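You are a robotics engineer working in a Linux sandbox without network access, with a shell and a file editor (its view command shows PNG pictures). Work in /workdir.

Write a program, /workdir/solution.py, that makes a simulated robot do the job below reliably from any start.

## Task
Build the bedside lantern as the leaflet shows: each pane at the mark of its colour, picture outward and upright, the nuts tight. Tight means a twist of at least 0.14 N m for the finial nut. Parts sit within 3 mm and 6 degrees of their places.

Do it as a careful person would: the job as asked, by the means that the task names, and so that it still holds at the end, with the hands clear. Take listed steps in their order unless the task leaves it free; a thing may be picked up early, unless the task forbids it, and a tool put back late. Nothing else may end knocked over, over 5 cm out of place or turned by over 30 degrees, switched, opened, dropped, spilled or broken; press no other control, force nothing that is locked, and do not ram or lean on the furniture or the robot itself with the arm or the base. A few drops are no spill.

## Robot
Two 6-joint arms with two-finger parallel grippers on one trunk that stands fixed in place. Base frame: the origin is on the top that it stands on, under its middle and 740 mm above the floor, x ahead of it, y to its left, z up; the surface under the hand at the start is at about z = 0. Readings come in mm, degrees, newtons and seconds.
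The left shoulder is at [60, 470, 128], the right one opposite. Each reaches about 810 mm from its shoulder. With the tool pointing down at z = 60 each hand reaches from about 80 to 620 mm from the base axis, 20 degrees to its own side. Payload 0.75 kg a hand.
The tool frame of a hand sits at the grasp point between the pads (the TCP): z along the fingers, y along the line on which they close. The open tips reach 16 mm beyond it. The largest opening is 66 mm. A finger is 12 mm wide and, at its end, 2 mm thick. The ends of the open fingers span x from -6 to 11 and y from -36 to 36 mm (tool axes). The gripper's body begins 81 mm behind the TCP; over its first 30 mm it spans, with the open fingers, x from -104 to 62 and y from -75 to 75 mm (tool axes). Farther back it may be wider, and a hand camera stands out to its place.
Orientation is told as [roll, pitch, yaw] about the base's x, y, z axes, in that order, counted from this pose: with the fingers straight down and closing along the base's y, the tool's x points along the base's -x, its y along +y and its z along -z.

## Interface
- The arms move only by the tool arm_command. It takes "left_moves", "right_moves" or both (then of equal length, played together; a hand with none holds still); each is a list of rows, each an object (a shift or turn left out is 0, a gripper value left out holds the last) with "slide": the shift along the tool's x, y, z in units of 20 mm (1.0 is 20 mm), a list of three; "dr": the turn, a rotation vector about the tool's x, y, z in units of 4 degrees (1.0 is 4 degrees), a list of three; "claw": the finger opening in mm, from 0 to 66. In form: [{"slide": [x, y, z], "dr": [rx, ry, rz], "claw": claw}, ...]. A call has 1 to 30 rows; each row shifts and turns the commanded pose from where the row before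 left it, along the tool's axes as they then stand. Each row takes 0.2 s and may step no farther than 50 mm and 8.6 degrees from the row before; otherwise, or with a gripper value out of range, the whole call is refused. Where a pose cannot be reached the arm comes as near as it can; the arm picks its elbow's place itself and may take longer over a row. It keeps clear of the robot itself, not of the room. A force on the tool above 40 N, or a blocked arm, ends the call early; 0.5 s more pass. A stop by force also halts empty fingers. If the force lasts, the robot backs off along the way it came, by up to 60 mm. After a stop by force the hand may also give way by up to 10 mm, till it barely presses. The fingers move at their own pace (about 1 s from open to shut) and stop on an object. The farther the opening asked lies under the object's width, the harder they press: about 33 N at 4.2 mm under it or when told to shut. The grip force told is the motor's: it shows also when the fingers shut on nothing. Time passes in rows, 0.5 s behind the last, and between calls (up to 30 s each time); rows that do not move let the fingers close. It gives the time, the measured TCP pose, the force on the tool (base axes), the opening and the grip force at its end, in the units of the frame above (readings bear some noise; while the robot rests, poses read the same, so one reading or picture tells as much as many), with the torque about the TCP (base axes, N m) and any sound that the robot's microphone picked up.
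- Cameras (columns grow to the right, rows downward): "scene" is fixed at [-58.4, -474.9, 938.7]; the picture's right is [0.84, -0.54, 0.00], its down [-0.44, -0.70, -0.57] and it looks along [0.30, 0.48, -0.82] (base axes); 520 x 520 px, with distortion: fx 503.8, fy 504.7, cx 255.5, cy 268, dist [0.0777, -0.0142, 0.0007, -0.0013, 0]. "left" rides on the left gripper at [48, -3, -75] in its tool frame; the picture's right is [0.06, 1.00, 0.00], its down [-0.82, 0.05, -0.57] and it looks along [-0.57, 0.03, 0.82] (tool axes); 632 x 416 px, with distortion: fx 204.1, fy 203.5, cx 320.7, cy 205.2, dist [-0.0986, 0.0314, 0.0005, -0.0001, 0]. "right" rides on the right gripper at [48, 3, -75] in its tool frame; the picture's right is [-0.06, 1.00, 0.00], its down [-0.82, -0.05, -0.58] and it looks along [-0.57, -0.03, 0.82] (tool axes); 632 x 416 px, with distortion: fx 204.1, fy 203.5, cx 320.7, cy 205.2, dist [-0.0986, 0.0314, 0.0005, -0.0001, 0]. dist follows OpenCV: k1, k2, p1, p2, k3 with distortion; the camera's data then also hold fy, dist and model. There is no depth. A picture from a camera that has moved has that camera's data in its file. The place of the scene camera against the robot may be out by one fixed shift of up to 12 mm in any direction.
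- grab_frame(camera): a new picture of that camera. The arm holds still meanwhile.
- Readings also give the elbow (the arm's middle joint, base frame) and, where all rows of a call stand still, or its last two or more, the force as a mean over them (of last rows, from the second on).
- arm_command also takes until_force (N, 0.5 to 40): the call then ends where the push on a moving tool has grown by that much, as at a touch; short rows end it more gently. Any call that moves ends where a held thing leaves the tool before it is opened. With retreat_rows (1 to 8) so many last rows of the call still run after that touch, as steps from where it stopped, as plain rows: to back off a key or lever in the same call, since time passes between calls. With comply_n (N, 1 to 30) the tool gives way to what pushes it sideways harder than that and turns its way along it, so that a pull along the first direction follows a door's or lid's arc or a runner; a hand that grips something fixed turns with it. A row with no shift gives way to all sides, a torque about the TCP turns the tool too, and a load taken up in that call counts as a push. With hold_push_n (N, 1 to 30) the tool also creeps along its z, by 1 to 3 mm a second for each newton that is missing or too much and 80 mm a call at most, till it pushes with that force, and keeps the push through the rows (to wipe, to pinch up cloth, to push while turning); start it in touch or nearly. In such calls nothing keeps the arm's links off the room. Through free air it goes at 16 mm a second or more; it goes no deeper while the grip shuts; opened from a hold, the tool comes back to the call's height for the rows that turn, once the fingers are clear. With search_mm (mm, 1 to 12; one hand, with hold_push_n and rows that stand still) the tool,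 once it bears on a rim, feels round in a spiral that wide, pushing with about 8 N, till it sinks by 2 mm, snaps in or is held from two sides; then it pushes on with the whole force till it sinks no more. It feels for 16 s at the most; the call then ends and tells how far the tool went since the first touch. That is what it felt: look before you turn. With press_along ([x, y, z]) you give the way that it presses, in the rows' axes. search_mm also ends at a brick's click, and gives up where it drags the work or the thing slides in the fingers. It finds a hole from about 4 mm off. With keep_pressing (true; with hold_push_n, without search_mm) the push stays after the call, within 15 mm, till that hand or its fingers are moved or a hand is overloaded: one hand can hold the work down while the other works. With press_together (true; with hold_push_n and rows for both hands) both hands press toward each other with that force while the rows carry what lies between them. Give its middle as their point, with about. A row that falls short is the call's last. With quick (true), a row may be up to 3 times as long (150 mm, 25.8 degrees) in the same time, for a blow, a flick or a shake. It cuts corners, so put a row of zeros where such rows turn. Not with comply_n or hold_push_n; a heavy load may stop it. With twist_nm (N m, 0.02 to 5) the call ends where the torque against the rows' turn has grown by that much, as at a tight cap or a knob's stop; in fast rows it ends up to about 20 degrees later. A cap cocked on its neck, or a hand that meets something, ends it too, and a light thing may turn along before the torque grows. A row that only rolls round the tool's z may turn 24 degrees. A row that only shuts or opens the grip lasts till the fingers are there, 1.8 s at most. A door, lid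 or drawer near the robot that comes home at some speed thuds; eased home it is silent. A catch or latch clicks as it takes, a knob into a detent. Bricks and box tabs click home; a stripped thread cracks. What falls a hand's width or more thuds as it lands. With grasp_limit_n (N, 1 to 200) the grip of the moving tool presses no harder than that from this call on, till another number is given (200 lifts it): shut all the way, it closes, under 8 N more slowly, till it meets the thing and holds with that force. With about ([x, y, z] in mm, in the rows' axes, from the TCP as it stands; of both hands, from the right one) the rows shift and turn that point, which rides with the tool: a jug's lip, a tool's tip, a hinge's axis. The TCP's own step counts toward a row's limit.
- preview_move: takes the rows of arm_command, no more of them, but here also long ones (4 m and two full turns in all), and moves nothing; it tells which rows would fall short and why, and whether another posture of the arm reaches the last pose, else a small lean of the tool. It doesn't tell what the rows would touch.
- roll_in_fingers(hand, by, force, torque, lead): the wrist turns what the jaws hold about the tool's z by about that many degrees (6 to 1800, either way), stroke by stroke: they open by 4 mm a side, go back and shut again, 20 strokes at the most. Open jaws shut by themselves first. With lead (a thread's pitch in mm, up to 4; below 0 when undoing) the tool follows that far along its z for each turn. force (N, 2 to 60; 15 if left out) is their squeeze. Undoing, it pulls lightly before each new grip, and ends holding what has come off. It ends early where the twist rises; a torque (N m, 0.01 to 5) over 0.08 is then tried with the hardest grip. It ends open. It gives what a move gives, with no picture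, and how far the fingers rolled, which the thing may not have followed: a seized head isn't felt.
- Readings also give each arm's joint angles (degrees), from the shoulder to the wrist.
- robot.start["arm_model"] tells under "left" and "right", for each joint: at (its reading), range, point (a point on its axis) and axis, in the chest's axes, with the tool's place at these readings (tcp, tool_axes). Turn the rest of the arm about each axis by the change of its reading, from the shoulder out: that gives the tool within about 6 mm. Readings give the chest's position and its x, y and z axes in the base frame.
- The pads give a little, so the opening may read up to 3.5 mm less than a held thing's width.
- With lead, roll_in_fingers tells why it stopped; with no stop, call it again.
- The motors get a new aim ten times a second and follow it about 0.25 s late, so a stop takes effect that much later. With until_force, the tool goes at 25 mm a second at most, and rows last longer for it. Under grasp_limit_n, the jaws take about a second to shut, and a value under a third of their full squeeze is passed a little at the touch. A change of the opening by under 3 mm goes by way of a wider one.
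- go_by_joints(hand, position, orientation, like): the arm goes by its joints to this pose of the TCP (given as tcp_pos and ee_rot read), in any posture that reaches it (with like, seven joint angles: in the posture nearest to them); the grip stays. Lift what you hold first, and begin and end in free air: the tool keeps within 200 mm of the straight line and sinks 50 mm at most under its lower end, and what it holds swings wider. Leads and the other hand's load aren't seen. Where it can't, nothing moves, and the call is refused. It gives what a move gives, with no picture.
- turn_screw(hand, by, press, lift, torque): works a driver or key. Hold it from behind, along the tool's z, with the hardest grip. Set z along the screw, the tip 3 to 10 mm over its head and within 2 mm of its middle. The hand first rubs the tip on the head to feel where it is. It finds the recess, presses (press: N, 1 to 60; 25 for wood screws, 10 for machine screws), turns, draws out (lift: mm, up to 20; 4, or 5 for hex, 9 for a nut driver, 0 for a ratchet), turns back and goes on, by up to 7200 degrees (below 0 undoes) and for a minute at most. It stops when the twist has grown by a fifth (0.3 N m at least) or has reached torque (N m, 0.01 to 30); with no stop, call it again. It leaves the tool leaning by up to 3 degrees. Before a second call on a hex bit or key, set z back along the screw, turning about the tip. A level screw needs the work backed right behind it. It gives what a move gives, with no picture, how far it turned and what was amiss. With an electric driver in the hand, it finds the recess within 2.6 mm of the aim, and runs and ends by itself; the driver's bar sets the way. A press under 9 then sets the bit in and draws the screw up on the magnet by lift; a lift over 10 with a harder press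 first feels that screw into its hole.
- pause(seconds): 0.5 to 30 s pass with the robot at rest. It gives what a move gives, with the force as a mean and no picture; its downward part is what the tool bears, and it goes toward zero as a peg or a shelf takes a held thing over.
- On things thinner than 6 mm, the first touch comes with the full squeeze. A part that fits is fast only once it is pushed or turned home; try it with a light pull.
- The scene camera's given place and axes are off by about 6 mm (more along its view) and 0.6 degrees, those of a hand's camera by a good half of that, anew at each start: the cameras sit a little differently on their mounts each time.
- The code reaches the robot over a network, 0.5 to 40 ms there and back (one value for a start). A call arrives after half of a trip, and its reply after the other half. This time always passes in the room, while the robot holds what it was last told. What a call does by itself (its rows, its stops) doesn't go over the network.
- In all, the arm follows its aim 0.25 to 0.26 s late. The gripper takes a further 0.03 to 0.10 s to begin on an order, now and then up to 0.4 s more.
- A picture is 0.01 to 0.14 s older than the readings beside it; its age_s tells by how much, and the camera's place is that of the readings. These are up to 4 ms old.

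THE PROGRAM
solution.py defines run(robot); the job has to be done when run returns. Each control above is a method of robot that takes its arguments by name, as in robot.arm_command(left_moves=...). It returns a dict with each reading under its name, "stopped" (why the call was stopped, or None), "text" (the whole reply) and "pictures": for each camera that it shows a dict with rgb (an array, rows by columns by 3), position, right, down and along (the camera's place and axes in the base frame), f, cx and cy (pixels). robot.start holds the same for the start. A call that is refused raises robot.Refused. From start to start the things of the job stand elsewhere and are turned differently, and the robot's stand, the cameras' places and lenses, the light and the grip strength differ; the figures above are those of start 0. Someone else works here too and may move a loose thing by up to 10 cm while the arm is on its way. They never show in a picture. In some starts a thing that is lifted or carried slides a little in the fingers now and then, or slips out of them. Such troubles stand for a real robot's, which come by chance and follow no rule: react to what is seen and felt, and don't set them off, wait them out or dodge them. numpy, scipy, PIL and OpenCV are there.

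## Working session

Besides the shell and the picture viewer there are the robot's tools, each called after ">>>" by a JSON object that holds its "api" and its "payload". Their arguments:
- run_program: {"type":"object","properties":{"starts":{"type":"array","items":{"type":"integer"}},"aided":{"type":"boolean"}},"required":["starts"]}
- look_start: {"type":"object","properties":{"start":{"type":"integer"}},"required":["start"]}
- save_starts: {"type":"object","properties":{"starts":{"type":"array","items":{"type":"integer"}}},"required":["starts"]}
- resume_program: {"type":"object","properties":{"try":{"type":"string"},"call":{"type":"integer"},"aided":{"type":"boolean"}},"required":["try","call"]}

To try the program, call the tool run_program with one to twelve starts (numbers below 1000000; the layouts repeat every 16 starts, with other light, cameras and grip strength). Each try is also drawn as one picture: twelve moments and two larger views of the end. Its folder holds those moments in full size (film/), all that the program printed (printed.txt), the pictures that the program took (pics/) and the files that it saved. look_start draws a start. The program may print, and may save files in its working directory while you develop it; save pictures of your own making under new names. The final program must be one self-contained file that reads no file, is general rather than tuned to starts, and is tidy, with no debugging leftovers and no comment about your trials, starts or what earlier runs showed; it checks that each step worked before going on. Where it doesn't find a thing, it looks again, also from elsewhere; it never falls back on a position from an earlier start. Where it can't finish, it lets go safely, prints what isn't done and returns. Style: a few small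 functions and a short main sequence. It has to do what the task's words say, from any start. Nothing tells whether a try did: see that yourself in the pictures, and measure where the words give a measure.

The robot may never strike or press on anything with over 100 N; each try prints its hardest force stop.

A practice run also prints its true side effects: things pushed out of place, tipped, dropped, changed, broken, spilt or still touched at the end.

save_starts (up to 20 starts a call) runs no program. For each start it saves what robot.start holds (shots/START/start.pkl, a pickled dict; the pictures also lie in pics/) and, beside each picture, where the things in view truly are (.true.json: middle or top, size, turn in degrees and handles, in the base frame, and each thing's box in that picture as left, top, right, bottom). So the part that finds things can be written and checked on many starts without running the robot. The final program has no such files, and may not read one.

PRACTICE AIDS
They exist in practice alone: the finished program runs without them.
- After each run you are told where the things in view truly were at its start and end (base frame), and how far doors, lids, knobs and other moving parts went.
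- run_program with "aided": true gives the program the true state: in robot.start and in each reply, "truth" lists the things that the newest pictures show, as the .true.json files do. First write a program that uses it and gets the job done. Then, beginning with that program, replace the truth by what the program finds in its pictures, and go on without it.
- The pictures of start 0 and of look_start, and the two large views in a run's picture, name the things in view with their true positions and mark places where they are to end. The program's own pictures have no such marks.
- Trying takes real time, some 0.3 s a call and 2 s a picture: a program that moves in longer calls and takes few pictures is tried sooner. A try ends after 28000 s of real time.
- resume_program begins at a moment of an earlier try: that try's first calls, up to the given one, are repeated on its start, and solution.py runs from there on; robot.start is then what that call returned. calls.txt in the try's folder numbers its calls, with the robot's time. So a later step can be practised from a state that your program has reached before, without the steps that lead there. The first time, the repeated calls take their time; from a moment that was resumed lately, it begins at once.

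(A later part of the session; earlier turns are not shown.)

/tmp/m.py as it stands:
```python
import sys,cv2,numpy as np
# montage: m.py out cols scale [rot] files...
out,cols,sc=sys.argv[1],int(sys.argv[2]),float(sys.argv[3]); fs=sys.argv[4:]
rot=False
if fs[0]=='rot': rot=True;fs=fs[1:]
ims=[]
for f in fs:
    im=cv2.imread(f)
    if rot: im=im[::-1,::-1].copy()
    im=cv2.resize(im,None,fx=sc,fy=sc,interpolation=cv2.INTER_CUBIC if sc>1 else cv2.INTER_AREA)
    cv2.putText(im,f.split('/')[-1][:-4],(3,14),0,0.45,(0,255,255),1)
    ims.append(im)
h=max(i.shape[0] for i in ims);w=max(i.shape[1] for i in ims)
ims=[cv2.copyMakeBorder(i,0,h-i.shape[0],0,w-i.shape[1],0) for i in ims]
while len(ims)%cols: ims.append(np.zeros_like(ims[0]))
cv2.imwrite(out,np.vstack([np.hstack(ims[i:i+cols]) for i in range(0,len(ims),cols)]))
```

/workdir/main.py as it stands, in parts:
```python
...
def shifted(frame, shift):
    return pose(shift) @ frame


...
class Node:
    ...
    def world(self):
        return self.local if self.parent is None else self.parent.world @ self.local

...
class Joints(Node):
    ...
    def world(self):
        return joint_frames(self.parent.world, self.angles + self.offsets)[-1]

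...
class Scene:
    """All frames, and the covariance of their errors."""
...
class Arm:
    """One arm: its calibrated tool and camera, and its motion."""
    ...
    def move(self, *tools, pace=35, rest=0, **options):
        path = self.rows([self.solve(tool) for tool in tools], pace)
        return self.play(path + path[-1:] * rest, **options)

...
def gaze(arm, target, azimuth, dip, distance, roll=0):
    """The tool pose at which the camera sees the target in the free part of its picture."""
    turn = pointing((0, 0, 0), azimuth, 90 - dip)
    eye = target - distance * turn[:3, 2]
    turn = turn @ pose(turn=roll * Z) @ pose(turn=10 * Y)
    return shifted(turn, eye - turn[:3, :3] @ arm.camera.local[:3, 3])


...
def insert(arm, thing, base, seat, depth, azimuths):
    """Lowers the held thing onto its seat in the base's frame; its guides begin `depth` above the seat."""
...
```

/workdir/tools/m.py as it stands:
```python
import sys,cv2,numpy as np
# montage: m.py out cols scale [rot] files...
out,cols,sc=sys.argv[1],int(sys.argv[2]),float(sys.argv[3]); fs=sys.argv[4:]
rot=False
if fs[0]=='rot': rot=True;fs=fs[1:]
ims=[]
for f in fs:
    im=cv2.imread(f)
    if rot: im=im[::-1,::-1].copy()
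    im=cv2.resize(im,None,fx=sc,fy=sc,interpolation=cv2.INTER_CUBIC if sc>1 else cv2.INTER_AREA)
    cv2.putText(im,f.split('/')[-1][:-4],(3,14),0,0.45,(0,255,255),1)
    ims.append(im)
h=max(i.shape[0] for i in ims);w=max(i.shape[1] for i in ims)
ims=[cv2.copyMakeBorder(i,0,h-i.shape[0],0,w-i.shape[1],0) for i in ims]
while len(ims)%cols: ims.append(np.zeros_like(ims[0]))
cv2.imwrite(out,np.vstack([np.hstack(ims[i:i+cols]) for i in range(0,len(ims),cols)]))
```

View /tmp/sc.png

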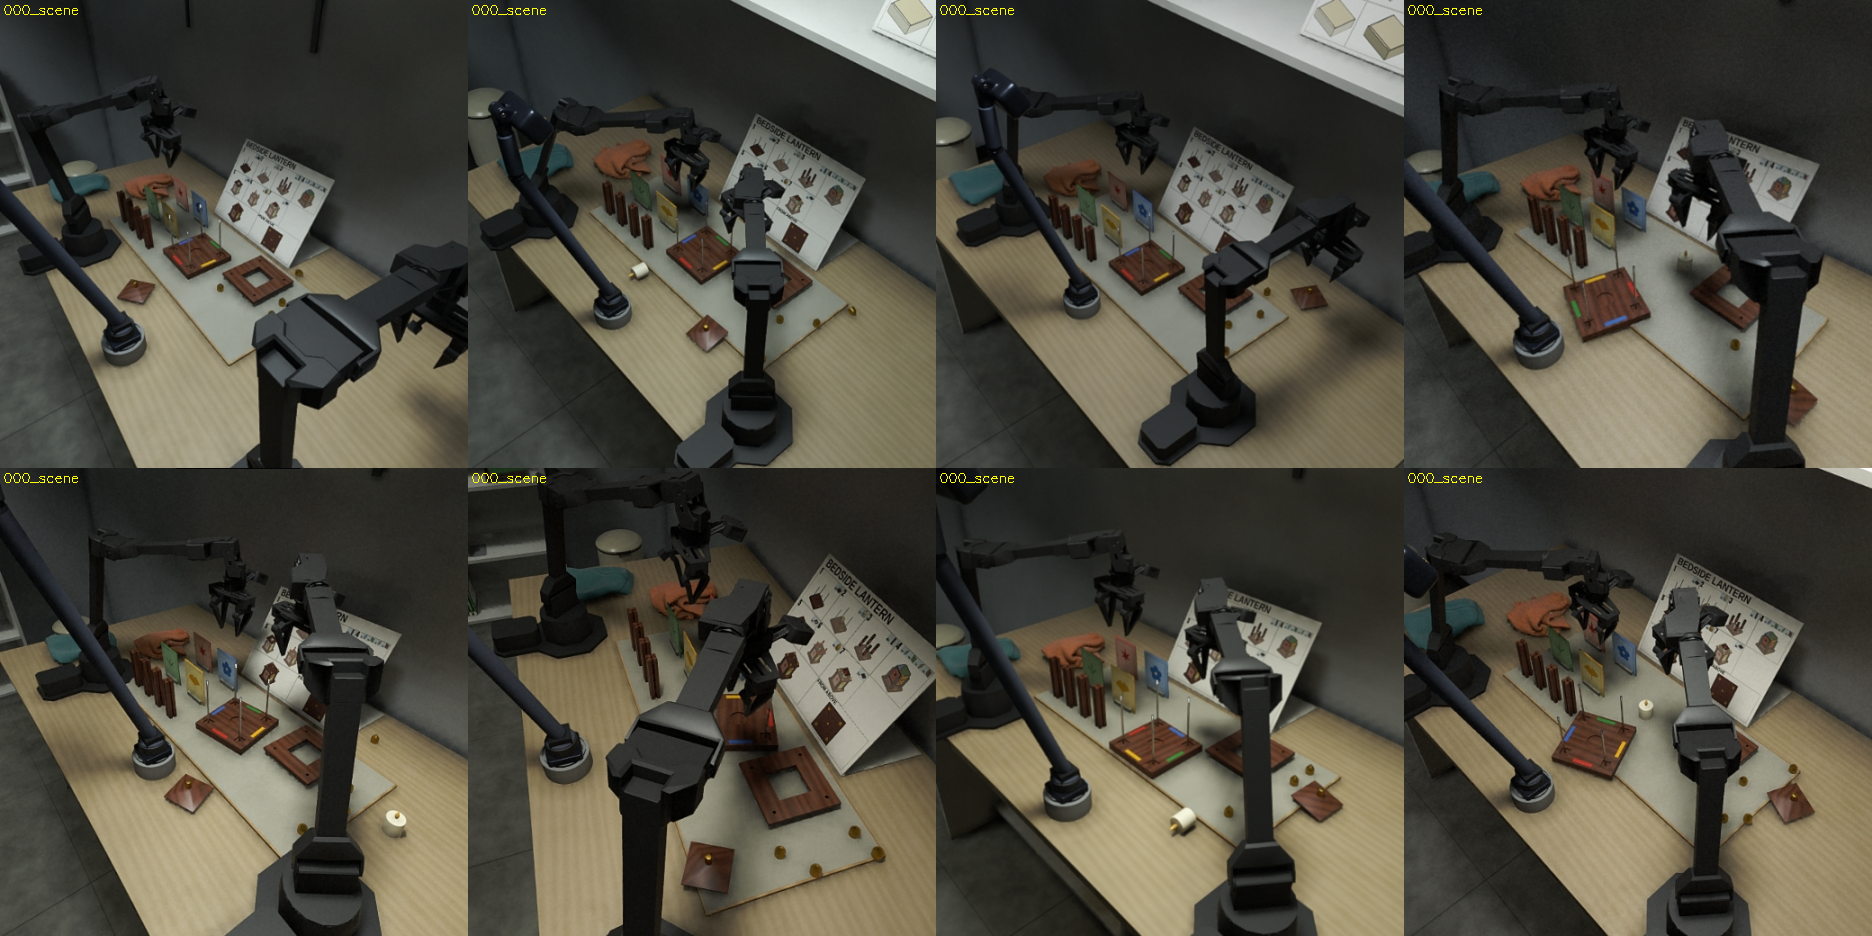

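```bash
cd /workdir && cat > solution.py <<'EOF'
import sys; sys.path.insert(0,'/workdir')
from devtools import *
V=[(280,20,65,50,380,0),(280,20,90,45,380,60),(280,20,45,48,380,80),(280,10,42,55,380,0),(280,20,65,42,400,-70),(280,20,95,50,380,-50),(280,-40,65,65,330,0),(140,-60,100,65,340,0),(420,-230,30,65,330,0),(430,-400,5,65,330,0),(250,-330,40,85,320,0)]
def run(robot):
    sc=Scene(); L,R=[Arm(robot,sc,h) for h in('left','right')]; L.other,R.other=R,L
    T={(x['name'],tuple(x['centre'])):x for x in robot.start['truth']}
    for a in (L,R): a.move(shifted(a.tool.world,(0,0,max(0,260-a.tool.world[2,3]))),a.home)
    out=[]
    for a in (R,L):
        for x,y,az,dip,d,roll in V:
            a.move(gaze(a,np.array([x,-a.side*y,20.]),-a.side*az,dip,d,-a.side*roll),rest=1)
            r=robot.grab_frame(camera=a.name)
            for t in r.get('truth',[]): T[(t['name'],tuple(t['centre']))]=t
            out.append((a.name,{k:v for k,v in a.reply.items() if k!='truth'},r['pictures'][a.name]))
        a.move(a.home)
    pickle.dump(dict(start={k:v for k,v in robot.start.items()},shots=out,truth=list(T.values())),open('survey.pkl','wb'))
EOF
```

```text
(no output)
```

>>> {"api": "run_program", "payload": {"starts": [16,17,18,19,20,21,22,23], "aided": true}}

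```text
start 16: the program ran to its end; ended at 62 s after 48 calls; force stops 0; side effects: none; picture: runs/034_start16/film.png
truly, at the start (base frame, mm): lantern base middle [273.0, 27.0, 86.0], turned -102.0 degrees; battery candle middle [123.0, -88.0, 29.0], turned -31.0 degrees; corner post middle [225.0, 190.0, 69.0], turned -90.0 degrees; corner post middle [225.0, 256.0, 69.0], turned -90.0 degrees; corner post middle [225.0, 322.0, 69.0], turned -90.0 degrees; corner post middle [225.0, 388.0, 69.0], turned -90.0 degrees; lantern pane middle [443.0, 355.0, 67.0], turned -90.0 degrees; lantern pane middle [325.0, 220.0, 67.0], turned -90.0 degrees; lantern pane middle [323.0, 355.0, 67.0], turned -90.0 degrees; lantern pane middle [443.0, 220.0, 67.0], turned -90.0 degrees; top frame middle [410.0, -155.0, 25.0], turned -90.0 degrees; lantern roof middle [315.0, -412.0, 22.0], turned -30.0 degrees; finial nut middle [210.0, -181.0, 21.0], turned 118.0 degrees; finial nut middle [241.0, -264.0, 21.0], turned 110.0 degrees; finial nut middle [388.0, -286.0, 21.0], turned -164.0 degrees; finial nut middle [456.0, -323.0, 21.0], turned 27.0 degrees
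truly, at the end (base frame, mm): lantern base middle [273.0, 27.0, 86.0], turned -102.0 degrees; battery candle middle [123.0, -88.0, 29.0], turned -31.0 degrees; corner post middle [225.0, 190.0, 69.0], turned -90.0 degrees; corner post middle [225.0, 256.0, 69.0], turned -90.0 degrees; corner post middle [225.0, 322.0, 69.0], turned -90.0 degrees; corner post middle [225.0, 388.0, 69.0], turned -90.0 degrees; lantern pane middle [443.0, 355.0, 67.0], turned -90.0 degrees; lantern pane middle [325.0, 220.0, 67.0], turned -90.0 degrees; lantern pane middle [323.0, 355.0, 67.0], turned -90.0 degrees; lantern pane middle [443.0, 220.0, 67.0], turned -90.0 degrees; top frame middle [410.0, -155.0, 25.0], turned -90.0 degrees; lantern roof middle [315.0, -412.0, 22.0], turned -30.0 degrees; finial nut middle [210.0, -181.0, 21.0], turned 118.0 degrees; finial nut middle [241.0, -264.0, 21.0], turned 110.0 degrees; finial nut middle [388.0, -286.0, 21.0], turned -164.0 degrees; finial nut middle [456.0, -323.0, 21.0], turned 27.0 degrees

start 17: the program ran to its end; ended at 63 s after 48 calls; force stops 0; side effects: none; picture: runs/034_start17/film.png
truly, at the start (base frame, mm): lantern base middle [325.0, 200.0, 86.0], turned -90.0 degrees; battery candle middle [315.0, -246.0, 29.0], turned 33.0 degrees; corner post middle [225.0, 340.0, 69.0], turned -90.0 degrees; corner post middle [225.0, 406.0, 69.0], turned -90.0 degrees; corner post middle [225.0, 472.0, 69.0], turned -90.0 degrees; corner post middle [225.0, 538.0, 69.0], turned -90.0 degrees; lantern pane middle [443.0, 505.0, 67.0], turned -90.0 degrees; lantern pane middle [323.0, 370.0, 67.0], turned -90.0 degrees; lantern pane middle [323.0, 505.0, 67.0], turned -90.0 degrees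; lantern pane middle [443.0, 370.0, 67.0], turned -90.0 degrees; top frame middle [410.0, -5.0, 25.0], turned -90.0 degrees; lantern roof middle [103.0, 168.0, 22.0], turned -52.0 degrees; finial nut middle [301.0, 30.0, 21.0], turned 74.0 degrees; finial nut middle [353.0, -135.0, 21.0], turned 90.0 degrees; finial nut middle [408.0, -117.0, 21.0], turned 10.0 degrees; finial nut middle [542.0, -50.0, 8.0], turned -76.0 degrees
truly, at the end (base frame, mm): lantern base middle [325.0, 200.0, 86.0], turned -90.0 degrees; battery candle middle [315.0, -246.0, 29.0], turned 33.0 degrees; corner post middle [225.0, 340.0, 69.0], turned -90.0 degrees; corner post middle [225.0, 406.0, 69.0], turned -90.0 degrees; corner post middle [225.0, 472.0, 69.0], turned -90.0 degrees; corner post middle [225.0, 538.0, 69.0], turned -90.0 degrees; lantern pane middle [443.0, 505.0, 67.0], turned -90.0 degrees; lantern pane middle [323.0, 370.0, 67.0], turned -90.0 degrees; lantern pane middle [323.0, 505.0, 67.0], turned -90.0 degrees; lantern pane middle [443.0, 370.0, 67.0], turned -90.0 degrees; top frame middle [410.0, -5.0, 25.0], turned -90.0 degrees; lantern roof middle [103.0, 168.0, 22.0], turned -52.0 degrees; finial nut middle [301.0, 30.0, 21.0], turned 74.0 degrees; finial nut middle [353.0, -135.0, 21.0], turned 90.0 degrees; finial nut middle [408.0, -117.0, 21.0], turned 10.0 degrees; finial nut middle [542.0, -50.0, 8.0], turned -76.0 degrees

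start 18: the program ran to its end; ended at 61 s after 48 calls; force stops 0; side effects: none; picture: runs/034_start18/film.png
truly, at the start (base frame, mm): lantern base middle [261.0, 15.0, 86.0], turned -180.0 degrees; battery candle middle [130.0, -212.0, 19.0], turned -87.0 degrees; corner post middle [225.0, 190.0, 69.0], turned -90.0 degrees; corner post middle [225.0, 256.0, 69.0], turned -90.0 degrees; corner post middle [225.0, 322.0, 69.0], turned -90.0 degrees; corner post middle [225.0, 388.0, 69.0], turned -90.0 degrees; lantern pane middle [443.0, 355.0, 67.0], turned -90.0 degrees; lantern pane middle [325.0, 220.0, 67.0], turned -90.0 degrees; lantern pane middle [323.0, 355.0, 67.0], turned -90.0 degrees; lantern pane middle [443.0, 220.0, 67.0], turned -90.0 degrees; top frame middle [410.0, -155.0, 25.0], turned -90.0 degrees; lantern roof middle [399.0, -357.0, 28.0], turned -93.0 degrees; finial nut middle [229.0, -255.0, 21.0], turned -77.0 degrees; finial nut middle [297.0, -249.0, 21.0], turned -168.0 degrees; finial nut middle [411.0, -285.0, 21.0], turned 90.0 degrees; finial nut middle [469.0, -285.0, 21.0], turned 90.0 degrees
truly, at the end (base frame, mm): lantern base middle [261.0, 15.0, 86.0], turned -180.0 degrees; battery candle middle [130.0, -212.0, 19.0], turned -87.0 degrees; corner post middle [225.0, 190.0, 69.0], turned -90.0 degrees; corner post middle [225.0, 256.0, 69.0], turned -90.0 degrees; corner post middle [225.0, 322.0, 69.0], turned -90.0 degrees; corner post middle [225.0, 388.0, 69.0], turned -90.0 degrees; lantern pane middle [443.0, 355.0, 67.0], turned -90.0 degrees; lantern pane middle [325.0, 220.0, 67.0], turned -90.0 degrees; lantern pane middle [323.0, 355.0, 67.0], turned -90.0 degrees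; lantern pane middle [443.0, 220.0, 67.0], turned -90.0 degrees; top frame middle [410.0, -155.0, 25.0], turned -90.0 degrees; lantern roof middle [399.0, -357.0, 28.0], turned -93.0 degrees; finial nut middle [229.0, -255.0, 21.0], turned -77.0 degrees; finial nut middle [297.0, -249.0, 21.0], turned -168.0 degrees; finial nut middle [411.0, -285.0, 21.0], turned 90.0 degrees; finial nut middle [469.0, -285.0, 21.0], turned 90.0 degrees

start 19: the program ran to its end; ended at 62 s after 48 calls; force stops 0; side effects: none; picture: runs/034_start19/film.png
truly, at the start (base frame, mm): lantern base middle [325.0, 0.0, 86.0], turned -90.0 degrees; battery candle middle [89.0, 22.0, 29.0], turned 42.0 degrees; corner post middle [225.0, 140.0, 69.0], turned -90.0 degrees; corner post middle [225.0, 206.0, 69.0], turned -90.0 degrees; corner post middle [225.0, 272.0, 69.0], turned -90.0 degrees; corner post middle [225.0, 338.0, 69.0], turned -90.0 degrees; lantern pane middle [443.0, 305.0, 67.0], turned -90.0 degrees; lantern pane middle [323.0, 170.0, 67.0], turned -90.0 degrees; lantern pane middle [323.0, 305.0, 67.0], turned -90.0 degrees; lantern pane middle [443.0, 170.0, 67.0], turned -90.0 degrees; top frame middle [410.0, -205.0, 25.0], turned -90.0 degrees; lantern roof middle [526.0, -431.0, 22.0], turned -60.0 degrees; finial nut middle [301.0, -251.0, 21.0], turned -34.0 degrees; finial nut middle [329.0, -373.0, 21.0], turned 90.0 degrees; finial nut middle [411.0, -335.0, 21.0], turned 90.0 degrees; finial nut middle [535.0, -275.0, 12.0], turned -44.0 degrees
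truly, at the end (base frame, mm): lantern base middle [325.0, 0.0, 86.0], turned -90.0 degrees; battery candle middle [89.0, 22.0, 29.0], turned 42.0 degrees; corner post middle [225.0, 140.0, 69.0], turned -90.0 degrees; corner post middle [225.0, 206.0, 69.0], turned -90.0 degrees; corner post middle [225.0, 272.0, 69.0], turned -90.0 degrees; corner post middle [225.0, 338.0, 69.0], turned -90.0 degrees; lantern pane middle [443.0, 305.0, 67.0], turned -90.0 degrees; lantern pane middle [323.0, 170.0, 67.0], turned -90.0 degrees; lantern pane middle [323.0, 305.0, 67.0], turned -90.0 degrees; lantern pane middle [443.0, 170.0, 67.0], turned -90.0 degrees; top frame middle [410.0, -205.0, 25.0], turned -90.0 degrees; lantern roof middle [526.0, -431.0, 22.0], turned -60.0 degrees; finial nut middle [301.0, -251.0, 21.0], turned -34.0 degrees; finial nut middle [329.0, -373.0, 21.0], turned 90.0 degrees; finial nut middle [411.0, -335.0, 21.0], turned 90.0 degrees; finial nut middle [535.0, -275.0, 12.0], turned -44.0 degrees

start 20: the program ran to its end; ended at 61 s after 48 calls; force stops 0; side effects: none; picture: runs/034_start20/film.png
truly, at the start (base frame, mm): lantern base middle [325.0, 0.0, 86.0], turned -90.0 degrees; battery candle middle [133.0, 72.0, 19.0], turned -96.0 degrees; corner post middle [225.0, 140.0, 69.0], turned -90.0 degrees; corner post middle [225.0, 206.0, 69.0], turned -90.0 degrees; corner post middle [225.0, 272.0, 69.0], turned -90.0 degrees; corner post middle [225.0, 338.0, 69.0], turned -90.0 degrees; lantern pane middle [443.0, 305.0, 67.0], turned -90.0 degrees; lantern pane middle [323.0, 170.0, 67.0], turned -90.0 degrees; lantern pane middle [323.0, 305.0, 67.0], turned -90.0 degrees; lantern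 pane middle [443.0, 170.0, 67.0], turned -90.0 degrees; top frame middle [410.0, -205.0, 25.0], turned -90.0 degrees; lantern roof middle [147.0, -217.0, 27.0], turned -177.0 degrees; finial nut middle [203.0, -369.0, 21.0], turned -92.0 degrees; finial nut middle [325.0, -311.0, 21.0], turned -91.0 degrees; finial nut middle [391.0, -382.0, 21.0], turned -77.0 degrees; finial nut middle [499.0, -416.0, 8.0], turned -44.0 degrees
truly, at the end (base frame, mm): lantern base middle [325.0, 0.0, 86.0], turned -90.0 degrees; battery candle middle [133.0, 72.0, 19.0], turned -96.0 degrees; corner post middle [225.0, 140.0, 69.0], turned -90.0 degrees; corner post middle [225.0, 206.0, 69.0], turned -90.0 degrees; corner post middle [225.0, 272.0, 69.0], turned -90.0 degrees; corner post middle [225.0, 338.0, 69.0], turned -90.0 degrees; lantern pane middle [443.0, 305.0, 67.0], turned -90.0 degrees; lantern pane middle [323.0, 170.0, 67.0], turned -90.0 degrees; lantern pane middle [323.0, 305.0, 67.0], turned -90.0 degrees; lantern pane middle [443.0, 170.0, 67.0], turned -90.0 degrees; top frame middle [410.0, -205.0, 25.0], turned -90.0 degrees; lantern roof middle [147.0, -217.0, 27.0], turned -177.0 degrees; finial nut middle [203.0, -369.0, 21.0], turned -92.0 degrees; finial nut middle [325.0, -311.0, 21.0], turned -91.0 degrees; finial nut middle [391.0, -382.0, 21.0], turned -77.0 degrees; finial nut middle [499.0, -416.0, 8.0], turned -44.0 degrees

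start 21: the program ran to its end; ended at 64 s after 48 calls; force stops 0; side effects: none; picture: runs/034_start21/film.png
truly, at the start (base frame, mm): lantern base middle [275.0, 50.0, 86.0], turned -90.0 degrees; battery candle middle [407.0, 43.0, 38.0], turned 132.0 degrees; corner post middle [175.0, 190.0, 69.0], turned -90.0 degrees; corner post middle [175.0, 256.0, 69.0], turned -90.0 degrees; corner post middle [175.0, 322.0, 69.0], turned -90.0 degrees; corner post middle [175.0, 388.0, 69.0], turned -90.0 degrees; lantern pane middle [393.0, 355.0, 67.0], turned -90.0 degrees; lantern pane middle [273.0, 220.0, 67.0], turned -90.0 degrees; lantern pane middle [273.0, 355.0, 67.0], turned -90.0 degrees; lantern pane middle [393.0, 220.0, 67.0], turned -90.0 degrees; top frame middle [360.0, -155.0, 25.0], turned -90.0 degrees; lantern roof middle [137.0, -148.0, 31.0], turned 48.0 degrees; finial nut middle [240.0, -331.0, 21.0], turned -67.0 degrees; finial nut middle [261.0, -212.0, 21.0], turned 178.0 degrees; finial nut middle [426.0, -276.0, 21.0], turned -156.0 degrees; finial nut middle [489.0, -186.0, 12.0], turned 91.0 degrees
truly, at the end (base frame, mm): lantern base middle [275.0, 50.0, 86.0], turned -90.0 degrees; battery candle middle [407.0, 43.0, 38.0], turned 132.0 degrees; corner post middle [175.0, 190.0, 69.0], turned -90.0 degrees; corner post middle [175.0, 256.0, 69.0], turned -90.0 degrees; corner post middle [175.0, 322.0, 69.0], turned -90.0 degrees; corner post middle [175.0, 388.0, 69.0], turned -90.0 degrees; lantern pane middle [393.0, 355.0, 67.0], turned -90.0 degrees; lantern pane middle [273.0, 220.0, 67.0], turned -90.0 degrees; lantern pane middle [273.0, 355.0, 67.0], turned -90.0 degrees; lantern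 pane middle [393.0, 220.0, 67.0], turned -90.0 degrees; top frame middle [360.0, -155.0, 25.0], turned -90.0 degrees; lantern roof middle [137.0, -148.0, 31.0], turned 48.0 degrees; finial nut middle [240.0, -331.0, 21.0], turned -67.0 degrees; finial nut middle [261.0, -212.0, 21.0], turned 178.0 degrees; finial nut middle [426.0, -276.0, 21.0], turned -156.0 degrees; finial nut middle [489.0, -186.0, 12.0], turned 91.0 degrees

start 22: the program ran to its end; ended at 63 s after 48 calls; force stops 0; side effects: none; picture: runs/034_start22/film.png
truly, at the start (base frame, mm): lantern base middle [264.0, 8.0, 86.0], turned 165.0 degrees; battery candle middle [454.0, 53.0, 38.0], turned -115.0 degrees; corner post middle [225.0, 140.0, 69.0], turned -90.0 degrees; corner post middle [225.0, 206.0, 69.0], turned -90.0 degrees; corner post middle [225.0, 272.0, 69.0], turned -90.0 degrees; corner post middle [225.0, 338.0, 69.0], turned -90.0 degrees; lantern pane middle [443.0, 305.0, 67.0], turned -90.0 degrees; lantern pane middle [325.0, 170.0, 67.0], turned -90.0 degrees; lantern pane middle [323.0, 305.0, 67.0], turned -90.0 degrees; lantern pane middle [443.0, 170.0, 67.0], turned -90.0 degrees; top frame middle [410.0, -205.0, 25.0], turned -90.0 degrees; lantern roof middle [214.0, -297.0, 31.0], turned 95.0 degrees; finial nut middle [327.0, -368.0, 21.0], turned -174.0 degrees; finial nut middle [399.0, -341.0, 21.0], turned 96.0 degrees; finial nut middle [469.0, -378.0, 21.0], turned -145.0 degrees; finial nut middle [537.0, -277.0, 12.0], turned -114.0 degrees
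truly, at the end (base frame, mm): lantern base middle [264.0, 8.0, 86.0], turned 165.0 degrees; battery candle middle [454.0, 53.0, 38.0], turned -115.0 degrees; corner post middle [225.0, 140.0, 69.0], turned -90.0 degrees; corner post middle [225.0, 206.0, 69.0], turned -90.0 degrees; corner post middle [225.0, 272.0, 69.0], turned -90.0 degrees; corner post middle [225.0, 338.0, 69.0], turned -90.0 degrees; lantern pane middle [443.0, 305.0, 67.0], turned -90.0 degrees; lantern pane middle [325.0, 170.0, 67.0], turned -90.0 degrees; lantern pane middle [323.0, 305.0, 67.0], turned -90.0 degrees; lantern pane middle [443.0, 170.0, 67.0], turned -90.0 degrees; top frame middle [410.0, -205.0, 25.0], turned -90.0 degrees; lantern roof middle [214.0, -297.0, 31.0], turned 95.0 degrees; finial nut middle [327.0, -368.0, 21.0], turned -174.0 degrees; finial nut middle [399.0, -341.0, 21.0], turned 96.0 degrees; finial nut middle [469.0, -378.0, 21.0], turned -145.0 degrees; finial nut middle [537.0, -277.0, 12.0], turned -114.0 degrees

start 23: the program ran to its end; ended at 62 s after 48 calls; force stops 0; side effects: none; picture: runs/034_start23/film.png
truly, at the start (base frame, mm): lantern base middle [244.0, -11.0, 86.0], turned -78.0 degrees; battery candle middle [305.0, -451.0, 29.0], turned -153.0 degrees; corner post middle [125.0, 140.0, 69.0], turned -90.0 degrees; corner post middle [125.0, 206.0, 69.0], turned -90.0 degrees; corner post middle [125.0, 272.0, 69.0], turned -90.0 degrees; corner post middle [125.0, 338.0, 69.0], turned -90.0 degrees; lantern pane middle [343.0, 305.0, 67.0], turned -90.0 degrees; lantern pane middle [225.0, 170.0, 67.0], turned -90.0 degrees; lantern pane middle [223.0, 305.0, 67.0], turned -90.0 degrees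; lantern pane middle [343.0, 170.0, 67.0], turned -90.0 degrees; top frame middle [310.0, -205.0, 25.0], turned -90.0 degrees; lantern roof middle [18.0, -128.0, 22.0], turned -159.0 degrees; finial nut middle [149.0, -351.0, 21.0], turned 11.0 degrees; finial nut middle [254.0, -372.0, 21.0], turned -67.0 degrees; finial nut middle [311.0, -335.0, 21.0], turned 90.0 degrees; finial nut middle [506.0, -262.0, 12.0], turned 16.0 degrees
truly, at the end (base frame, mm): lantern base middle [244.0, -11.0, 86.0], turned -78.0 degrees; battery candle middle [305.0, -451.0, 29.0], turned -153.0 degrees; corner post middle [125.0, 140.0, 69.0], turned -90.0 degrees; corner post middle [125.0, 206.0, 69.0], turned -90.0 degrees; corner post middle [125.0, 272.0, 69.0], turned -90.0 degrees; corner post middle [125.0, 338.0, 69.0], turned -90.0 degrees; lantern pane middle [343.0, 305.0, 67.0], turned -90.0 degrees; lantern pane middle [225.0, 170.0, 67.0], turned -90.0 degrees; lantern pane middle [223.0, 305.0, 67.0], turned -90.0 degrees; lantern pane middle [343.0, 170.0, 67.0], turned -90.0 degrees; top frame middle [310.0, -205.0, 25.0], turned -90.0 degrees; lantern roof middle [18.0, -128.0, 22.0], turned -159.0 degrees; finial nut middle [149.0, -351.0, 21.0], turned 11.0 degrees; finial nut middle [254.0, -372.0, 21.0], turned -67.0 degrees; finial nut middle [311.0, -335.0, 21.0], turned 90.0 degrees; finial nut middle [506.0, -262.0, 12.0], turned 16.0 degrees
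```

>>> {"api": "run_program", "payload": {"starts": [24,25,26,27,28,29,30,31], "aided": true}}

```text
start 24: the program ran to its end; ended at 63 s after 48 calls; force stops 0; side effects: none; picture: runs/035_start24/film.png
truly, at the start (base frame, mm): lantern base middle [352.0, 33.0, 86.0], turned 101.0 degrees; battery candle middle [204.0, -30.0, 38.0], turned 103.0 degrees; corner post middle [225.0, 190.0, 69.0], turned -90.0 degrees; corner post middle [225.0, 256.0, 69.0], turned -90.0 degrees; corner post middle [225.0, 322.0, 69.0], turned -90.0 degrees; corner post middle [225.0, 388.0, 69.0], turned -90.0 degrees; lantern pane middle [443.0, 355.0, 67.0], turned -90.0 degrees; lantern pane middle [325.0, 220.0, 67.0], turned -90.0 degrees; lantern pane middle [323.0, 355.0, 67.0], turned -90.0 degrees; lantern pane middle [443.0, 220.0, 67.0], turned -90.0 degrees; top frame middle [410.0, -155.0, 25.0], turned -90.0 degrees; lantern roof middle [221.0, -413.0, 22.0], turned -89.0 degrees; finial nut middle [241.0, -288.0, 21.0], turned -134.0 degrees; finial nut middle [314.0, -293.0, 21.0], turned 140.0 degrees; finial nut middle [413.0, -316.0, 21.0], turned 48.0 degrees; finial nut middle [491.0, -327.0, 21.0], turned 33.0 degrees
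truly, at the end (base frame, mm): lantern base middle [352.0, 33.0, 86.0], turned 101.0 degrees; battery candle middle [204.0, -30.0, 38.0], turned 103.0 degrees; corner post middle [225.0, 190.0, 69.0], turned -90.0 degrees; corner post middle [225.0, 256.0, 69.0], turned -90.0 degrees; corner post middle [225.0, 322.0, 69.0], turned -90.0 degrees; corner post middle [225.0, 388.0, 69.0], turned -90.0 degrees; lantern pane middle [443.0, 355.0, 67.0], turned -90.0 degrees; lantern pane middle [325.0, 220.0, 67.0], turned -90.0 degrees; lantern pane middle [323.0, 355.0, 67.0], turned -90.0 degrees; lantern pane middle [443.0, 220.0, 67.0], turned -90.0 degrees; top frame middle [410.0, -155.0, 25.0], turned -90.0 degrees; lantern roof middle [221.0, -413.0, 22.0], turned -89.0 degrees; finial nut middle [241.0, -288.0, 21.0], turned -134.0 degrees; finial nut middle [314.0, -293.0, 21.0], turned 140.0 degrees; finial nut middle [413.0, -316.0, 21.0], turned 48.0 degrees; finial nut middle [491.0, -327.0, 21.0], turned 33.0 degrees

start 25: the program ran to its end; ended at 62 s after 48 calls; force stops 0; side effects: none; picture: runs/035_start25/film.png
truly, at the start (base frame, mm): lantern base middle [325.0, 0.0, 86.0], turned -90.0 degrees; battery candle middle [291.0, -123.0, 38.0], turned -58.0 degrees; corner post middle [225.0, 140.0, 69.0], turned -90.0 degrees; corner post middle [225.0, 206.0, 69.0], turned -90.0 degrees; corner post middle [225.0, 272.0, 69.0], turned -90.0 degrees; corner post middle [225.0, 338.0, 69.0], turned -90.0 degrees; lantern pane middle [443.0, 305.0, 67.0], turned -90.0 degrees; lantern pane middle [323.0, 170.0, 67.0], turned -90.0 degrees; lantern pane middle [323.0, 305.0, 67.0], turned -90.0 degrees; lantern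 pane middle [443.0, 170.0, 67.0], turned -90.0 degrees; top frame middle [410.0, -205.0, 25.0], turned -90.0 degrees; lantern roof middle [416.0, -466.0, 22.0], turned -2.0 degrees; finial nut middle [230.0, -331.0, 21.0], turned -36.0 degrees; finial nut middle [396.0, -319.0, 21.0], turned -4.0 degrees; finial nut middle [464.0, -335.0, 21.0], turned -175.0 degrees; finial nut middle [526.0, -388.0, 12.0], turned -100.0 degrees
truly, at the end (base frame, mm): lantern base middle [325.0, 0.0, 86.0], turned -90.0 degrees; battery candle middle [291.0, -123.0, 38.0], turned -58.0 degrees; corner post middle [225.0, 140.0, 69.0], turned -90.0 degrees; corner post middle [225.0, 206.0, 69.0], turned -90.0 degrees; corner post middle [225.0, 272.0, 69.0], turned -90.0 degrees; corner post middle [225.0, 338.0, 69.0], turned -90.0 degrees; lantern pane middle [443.0, 305.0, 67.0], turned -90.0 degrees; lantern pane middle [323.0, 170.0, 67.0], turned -90.0 degrees; lantern pane middle [323.0, 305.0, 67.0], turned -90.0 degrees; lantern pane middle [443.0, 170.0, 67.0], turned -90.0 degrees; top frame middle [410.0, -205.0, 25.0], turned -90.0 degrees; lantern roof middle [416.0, -466.0, 22.0], turned -2.0 degrees; finial nut middle [230.0, -331.0, 21.0], turned -36.0 degrees; finial nut middle [396.0, -319.0, 21.0], turned -4.0 degrees; finial nut middle [464.0, -335.0, 21.0], turned -175.0 degrees; finial nut middle [526.0, -388.0, 12.0], turned -100.0 degrees

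start 26: the program ran to its end; ended at 63 s after 48 calls; force stops 0; side effects: none; picture: runs/035_start26/film.png
truly, at the start (base frame, mm): lantern base middle [381.0, -13.0, 86.0], turned 72.0 degrees; battery candle middle [154.0, -48.0, 33.0], turned 116.0 degrees; corner post middle [225.0, 140.0, 69.0], turned -90.0 degrees; corner post middle [225.0, 206.0, 69.0], turned -90.0 degrees; corner post middle [225.0, 272.0, 69.0], turned -90.0 degrees; corner post middle [225.0, 338.0, 69.0], turned -90.0 degrees; lantern pane middle [443.0, 305.0, 67.0], turned -90.0 degrees; lantern pane middle [325.0, 170.0, 67.0], turned -90.0 degrees; lantern pane middle [323.0, 305.0, 67.0], turned -90.0 degrees; lantern pane middle [443.0, 170.0, 67.0], turned -90.0 degrees; top frame middle [410.0, -205.0, 25.0], turned -90.0 degrees; lantern roof middle [205.0, -317.0, 31.0], turned 150.0 degrees; finial nut middle [335.0, -331.0, 21.0], turned 67.0 degrees; finial nut middle [379.0, -380.0, 21.0], turned -180.0 degrees; finial nut middle [482.0, -336.0, 21.0], turned 45.0 degrees; finial nut middle [498.0, -384.0, 21.0], turned -85.0 degrees
truly, at the end (base frame, mm): lantern base middle [381.0, -13.0, 86.0], turned 72.0 degrees; battery candle middle [154.0, -48.0, 33.0], turned 116.0 degrees; corner post middle [225.0, 140.0, 69.0], turned -90.0 degrees; corner post middle [225.0, 206.0, 69.0], turned -90.0 degrees; corner post middle [225.0, 272.0, 69.0], turned -90.0 degrees; corner post middle [225.0, 338.0, 69.0], turned -90.0 degrees; lantern pane middle [443.0, 305.0, 67.0], turned -90.0 degrees; lantern pane middle [325.0, 170.0, 67.0], turned -90.0 degrees; lantern pane middle [323.0, 305.0, 67.0], turned -90.0 degrees; lantern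 pane middle [443.0, 170.0, 67.0], turned -90.0 degrees; top frame middle [410.0, -205.0, 25.0], turned -90.0 degrees; lantern roof middle [205.0, -317.0, 31.0], turned 150.0 degrees; finial nut middle [335.0, -331.0, 21.0], turned 67.0 degrees; finial nut middle [379.0, -380.0, 21.0], turned -180.0 degrees; finial nut middle [482.0, -336.0, 21.0], turned 45.0 degrees; finial nut middle [498.0, -384.0, 21.0], turned -85.0 degrees

start 27: the program ran to its end; ended at 63 s after 48 calls; force stops 0; side effects: none; picture: runs/035_start27/film.png
truly, at the start (base frame, mm): lantern base middle [325.0, 0.0, 86.0], turned -90.0 degrees; battery candle middle [464.0, 73.0, 38.0], turned 148.0 degrees; corner post middle [225.0, 140.0, 69.0], turned -90.0 degrees; corner post middle [225.0, 206.0, 69.0], turned -90.0 degrees; corner post middle [225.0, 272.0, 69.0], turned -90.0 degrees; corner post middle [225.0, 338.0, 69.0], turned -90.0 degrees; lantern pane middle [443.0, 305.0, 67.0], turned -90.0 degrees; lantern pane middle [323.0, 170.0, 67.0], turned -90.0 degrees; lantern pane middle [323.0, 305.0, 67.0], turned -90.0 degrees; lantern pane middle [443.0, 170.0, 67.0], turned -90.0 degrees; top frame middle [410.0, -205.0, 25.0], turned -90.0 degrees; lantern roof middle [115.0, -74.0, 22.0], turned -7.0 degrees; finial nut middle [250.0, -321.0, 21.0], turned -82.0 degrees; finial nut middle [323.0, -374.0, 21.0], turned 23.0 degrees; finial nut middle [364.0, -346.0, 21.0], turned 179.0 degrees; finial nut middle [450.0, -364.0, 21.0], turned -139.0 degrees
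truly, at the end (base frame, mm): lantern base middle [325.0, 0.0, 86.0], turned -90.0 degrees; battery candle middle [464.0, 73.0, 38.0], turned 148.0 degrees; corner post middle [225.0, 140.0, 69.0], turned -90.0 degrees; corner post middle [225.0, 206.0, 69.0], turned -90.0 degrees; corner post middle [225.0, 272.0, 69.0], turned -90.0 degrees; corner post middle [225.0, 338.0, 69.0], turned -90.0 degrees; lantern pane middle [443.0, 305.0, 67.0], turned -90.0 degrees; lantern pane middle [323.0, 170.0, 67.0], turned -90.0 degrees; lantern pane middle [323.0, 305.0, 67.0], turned -90.0 degrees; lantern pane middle [443.0, 170.0, 67.0], turned -90.0 degrees; top frame middle [410.0, -205.0, 25.0], turned -90.0 degrees; lantern roof middle [115.0, -74.0, 22.0], turned -7.0 degrees; finial nut middle [250.0, -321.0, 21.0], turned -82.0 degrees; finial nut middle [323.0, -374.0, 21.0], turned 23.0 degrees; finial nut middle [364.0, -346.0, 21.0], turned 179.0 degrees; finial nut middle [450.0, -364.0, 21.0], turned -139.0 degrees

start 28: the program ran to its end; ended at 62 s after 48 calls; force stops 0; side effects: none; picture: runs/035_start28/film.png
truly, at the start (base frame, mm): lantern base middle [225.0, 0.0, 86.0], turned -90.0 degrees; corner post middle [125.0, 140.0, 69.0], turned -90.0 degrees; corner post middle [125.0, 206.0, 69.0], turned -90.0 degrees; corner post middle [125.0, 272.0, 69.0], turned -90.0 degrees; corner post middle [125.0, 338.0, 69.0], turned -90.0 degrees; lantern pane middle [343.0, 305.0, 67.0], turned -90.0 degrees; lantern pane middle [223.0, 170.0, 67.0], turned -90.0 degrees; lantern pane middle [223.0, 305.0, 67.0], turned -90.0 degrees; lantern pane middle [343.0, 170.0, 67.0], turned -90.0 degrees; top frame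 middle [310.0, -205.0, 25.0], turned -90.0 degrees; lantern roof middle [512.0, -374.0, 22.0], turned 154.0 degrees; finial nut middle [259.0, -314.0, 21.0], turned -45.0 degrees; finial nut middle [353.0, -340.0, 21.0], turned 169.0 degrees; finial nut middle [437.0, -286.0, 12.0], turned -140.0 degrees; lantern project board middle [245.0, 0.0, 11.0], turned -90.0 degrees; lantern leaflet middle [527.0, 0.0, 133.0], turned -90.0 degrees
truly, at the end (base frame, mm): lantern base middle [225.0, 0.0, 86.0], turned -90.0 degrees; battery candle middle [28.0, 65.0, 19.0], turned 92.0 degrees; corner post middle [125.0, 140.0, 69.0], turned -90.0 degrees; corner post middle [125.0, 206.0, 69.0], turned -90.0 degrees; corner post middle [125.0, 272.0, 69.0], turned -90.0 degrees; corner post middle [125.0, 338.0, 69.0], turned -90.0 degrees; lantern pane middle [343.0, 305.0, 67.0], turned -90.0 degrees; lantern pane middle [223.0, 170.0, 67.0], turned -90.0 degrees; lantern pane middle [223.0, 305.0, 67.0], turned -90.0 degrees; lantern pane middle [343.0, 170.0, 67.0], turned -90.0 degrees; top frame middle [310.0, -205.0, 25.0], turned -90.0 degrees; lantern roof middle [512.0, -374.0, 22.0], turned 154.0 degrees; finial nut middle [192.0, -375.0, 21.0], turned 10.0 degrees; finial nut middle [259.0, -314.0, 21.0], turned -45.0 degrees; finial nut middle [353.0, -340.0, 21.0], turned 169.0 degrees; finial nut middle [437.0, -286.0, 12.0], turned -140.0 degrees

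start 29: the program ran to its end; ended at 61 s after 48 calls; force stops 0; side effects: none; picture: runs/035_start29/film.png
truly, at the start (base frame, mm): lantern base middle [173.0, -7.0, 84.0], turned 69.0 degrees; battery candle middle [411.0, -52.0, 38.0], turned -98.0 degrees; corner post middle [225.0, 140.0, 69.0], turned -90.0 degrees; corner post middle [225.0, 206.0, 69.0], turned -90.0 degrees; corner post middle [225.0, 272.0, 69.0], turned -90.0 degrees; corner post middle [225.0, 338.0, 69.0], turned -90.0 degrees; lantern pane middle [443.0, 305.0, 67.0], turned -90.0 degrees; lantern pane middle [325.0, 170.0, 67.0], turned -90.0 degrees; lantern pane middle [323.0, 305.0, 67.0], turned -90.0 degrees; lantern pane middle [443.0, 170.0, 67.0], turned -90.0 degrees; top frame middle [410.0, -205.0, 25.0], turned -90.0 degrees; lantern roof middle [271.0, -422.0, 27.0], turned -94.0 degrees; finial nut middle [295.0, -288.0, 21.0], turned 106.0 degrees; finial nut middle [379.0, -365.0, 21.0], turned -84.0 degrees; finial nut middle [542.0, -278.0, 8.0], turned -36.0 degrees; finial nut middle [596.0, -282.0, 12.0], turned 84.0 degrees
truly, at the end (base frame, mm): lantern base middle [173.0, -7.0, 84.0], turned 69.0 degrees; battery candle middle [411.0, -52.0, 38.0], turned -98.0 degrees; corner post middle [225.0, 140.0, 69.0], turned -90.0 degrees; corner post middle [225.0, 206.0, 69.0], turned -90.0 degrees; corner post middle [225.0, 272.0, 69.0], turned -90.0 degrees; corner post middle [225.0, 338.0, 69.0], turned -90.0 degrees; lantern pane middle [443.0, 305.0, 67.0], turned -90.0 degrees; lantern pane middle [325.0, 170.0, 67.0], turned -90.0 degrees; lantern pane middle [323.0, 305.0, 67.0], turned -90.0 degrees; lantern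 pane middle [443.0, 170.0, 67.0], turned -90.0 degrees; top frame middle [410.0, -205.0, 25.0], turned -90.0 degrees; lantern roof middle [271.0, -422.0, 27.0], turned -94.0 degrees; finial nut middle [295.0, -288.0, 21.0], turned 106.0 degrees; finial nut middle [379.0, -365.0, 21.0], turned -84.0 degrees; finial nut middle [542.0, -278.0, 8.0], turned -36.0 degrees; finial nut middle [596.0, -282.0, 12.0], turned 84.0 degrees

start 30: the program ran to its end; ended at 61 s after 48 calls; force stops 0; side effects: none; picture: runs/035_start30/film.png
truly, at the start (base frame, mm): lantern base middle [202.0, 0.0, 86.0], turned 152.0 degrees; corner post middle [225.0, 140.0, 69.0], turned -90.0 degrees; corner post middle [225.0, 206.0, 69.0], turned -90.0 degrees; corner post middle [225.0, 272.0, 69.0], turned -90.0 degrees; corner post middle [225.0, 338.0, 69.0], turned -90.0 degrees; lantern pane middle [443.0, 305.0, 67.0], turned -90.0 degrees; lantern pane middle [325.0, 170.0, 67.0], turned -90.0 degrees; lantern pane middle [323.0, 305.0, 67.0], turned -90.0 degrees; lantern pane middle [443.0, 170.0, 67.0], turned -90.0 degrees; top frame middle [410.0, -205.0, 25.0], turned -90.0 degrees; lantern roof middle [182.0, -294.0, 31.0], turned 101.0 degrees; finial nut middle [273.0, -303.0, 21.0], turned -149.0 degrees; finial nut middle [375.0, -370.0, 21.0], turned 171.0 degrees; finial nut middle [424.0, -327.0, 21.0], turned 110.0 degrees; finial nut middle [460.0, -384.0, 21.0], turned -178.0 degrees; lantern project board middle [345.0, 0.0, 11.0], turned -90.0 degrees
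truly, at the end (base frame, mm): lantern base middle [202.0, 0.0, 86.0], turned 152.0 degrees; battery candle middle [483.0, 54.0, 38.0], turned -8.0 degrees; corner post middle [225.0, 140.0, 69.0], turned -90.0 degrees; corner post middle [225.0, 206.0, 69.0], turned -90.0 degrees; corner post middle [225.0, 272.0, 69.0], turned -90.0 degrees; corner post middle [225.0, 338.0, 69.0], turned -90.0 degrees; lantern pane middle [443.0, 305.0, 67.0], turned -90.0 degrees; lantern pane middle [325.0, 170.0, 67.0], turned -90.0 degrees; lantern pane middle [323.0, 305.0, 67.0], turned -90.0 degrees; lantern pane middle [443.0, 170.0, 67.0], turned -90.0 degrees; top frame middle [410.0, -205.0, 25.0], turned -90.0 degrees; lantern roof middle [182.0, -294.0, 31.0], turned 101.0 degrees; finial nut middle [273.0, -303.0, 21.0], turned -149.0 degrees; finial nut middle [375.0, -370.0, 21.0], turned 171.0 degrees; finial nut middle [424.0, -327.0, 21.0], turned 110.0 degrees; finial nut middle [460.0, -384.0, 21.0], turned -178.0 degrees

start 31: the program ran to its end; ended at 62 s after 48 calls; force stops 0; side effects: none; picture: runs/035_start31/film.png
truly, at the start (base frame, mm): lantern base middle [194.0, 8.0, 85.0], turned -65.0 degrees; battery candle middle [364.0, -2.0, 38.0], turned 96.0 degrees; corner post middle [225.0, 140.0, 69.0], turned -90.0 degrees; corner post middle [225.0, 206.0, 69.0], turned -90.0 degrees; corner post middle [225.0, 272.0, 69.0], turned -90.0 degrees; corner post middle [225.0, 338.0, 69.0], turned -90.0 degrees; lantern pane middle [443.0, 305.0, 67.0], turned -90.0 degrees; lantern pane middle [325.0, 170.0, 67.0], turned -90.0 degrees; lantern pane middle [323.0, 305.0, 67.0], turned -90.0 degrees; lantern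 pane middle [443.0, 170.0, 67.0], turned -90.0 degrees; top frame middle [410.0, -205.0, 25.0], turned -90.0 degrees; lantern roof middle [420.0, -429.0, 27.0], turned 159.0 degrees; finial nut middle [273.0, -352.0, 21.0], turned 178.0 degrees; finial nut middle [312.0, -389.0, 21.0], turned -42.0 degrees; finial nut middle [384.0, -317.0, 21.0], turned 110.0 degrees; finial nut middle [500.0, -375.0, 21.0], turned 159.0 degrees
truly, at the end (base frame, mm): lantern base middle [194.0, 8.0, 85.0], turned -65.0 degrees; battery candle middle [364.0, -2.0, 38.0], turned 96.0 degrees; corner post middle [225.0, 140.0, 69.0], turned -90.0 degrees; corner post middle [225.0, 206.0, 69.0], turned -90.0 degrees; corner post middle [225.0, 272.0, 69.0], turned -90.0 degrees; corner post middle [225.0, 338.0, 69.0], turned -90.0 degrees; lantern pane middle [443.0, 305.0, 67.0], turned -90.0 degrees; lantern pane middle [325.0, 170.0, 67.0], turned -90.0 degrees; lantern pane middle [323.0, 305.0, 67.0], turned -90.0 degrees; lantern pane middle [443.0, 170.0, 67.0], turned -90.0 degrees; top frame middle [410.0, -205.0, 25.0], turned -90.0 degrees; lantern roof middle [420.0, -429.0, 27.0], turned 159.0 degrees; finial nut middle [273.0, -352.0, 21.0], turned 178.0 degrees; finial nut middle [312.0, -389.0, 21.0], turned -42.0 degrees; finial nut middle [384.0, -317.0, 21.0], turned 110.0 degrees; finial nut middle [500.0, -375.0, 21.0], turned 159.0 degrees
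```

```bash
cd /workdir
python3 tools/m.py /tmp/a.png 4 0.75 rot $(ls runs/035_start29/pics/*.png | grep -v 000_ | head -16)
```

```text
(no output)
```

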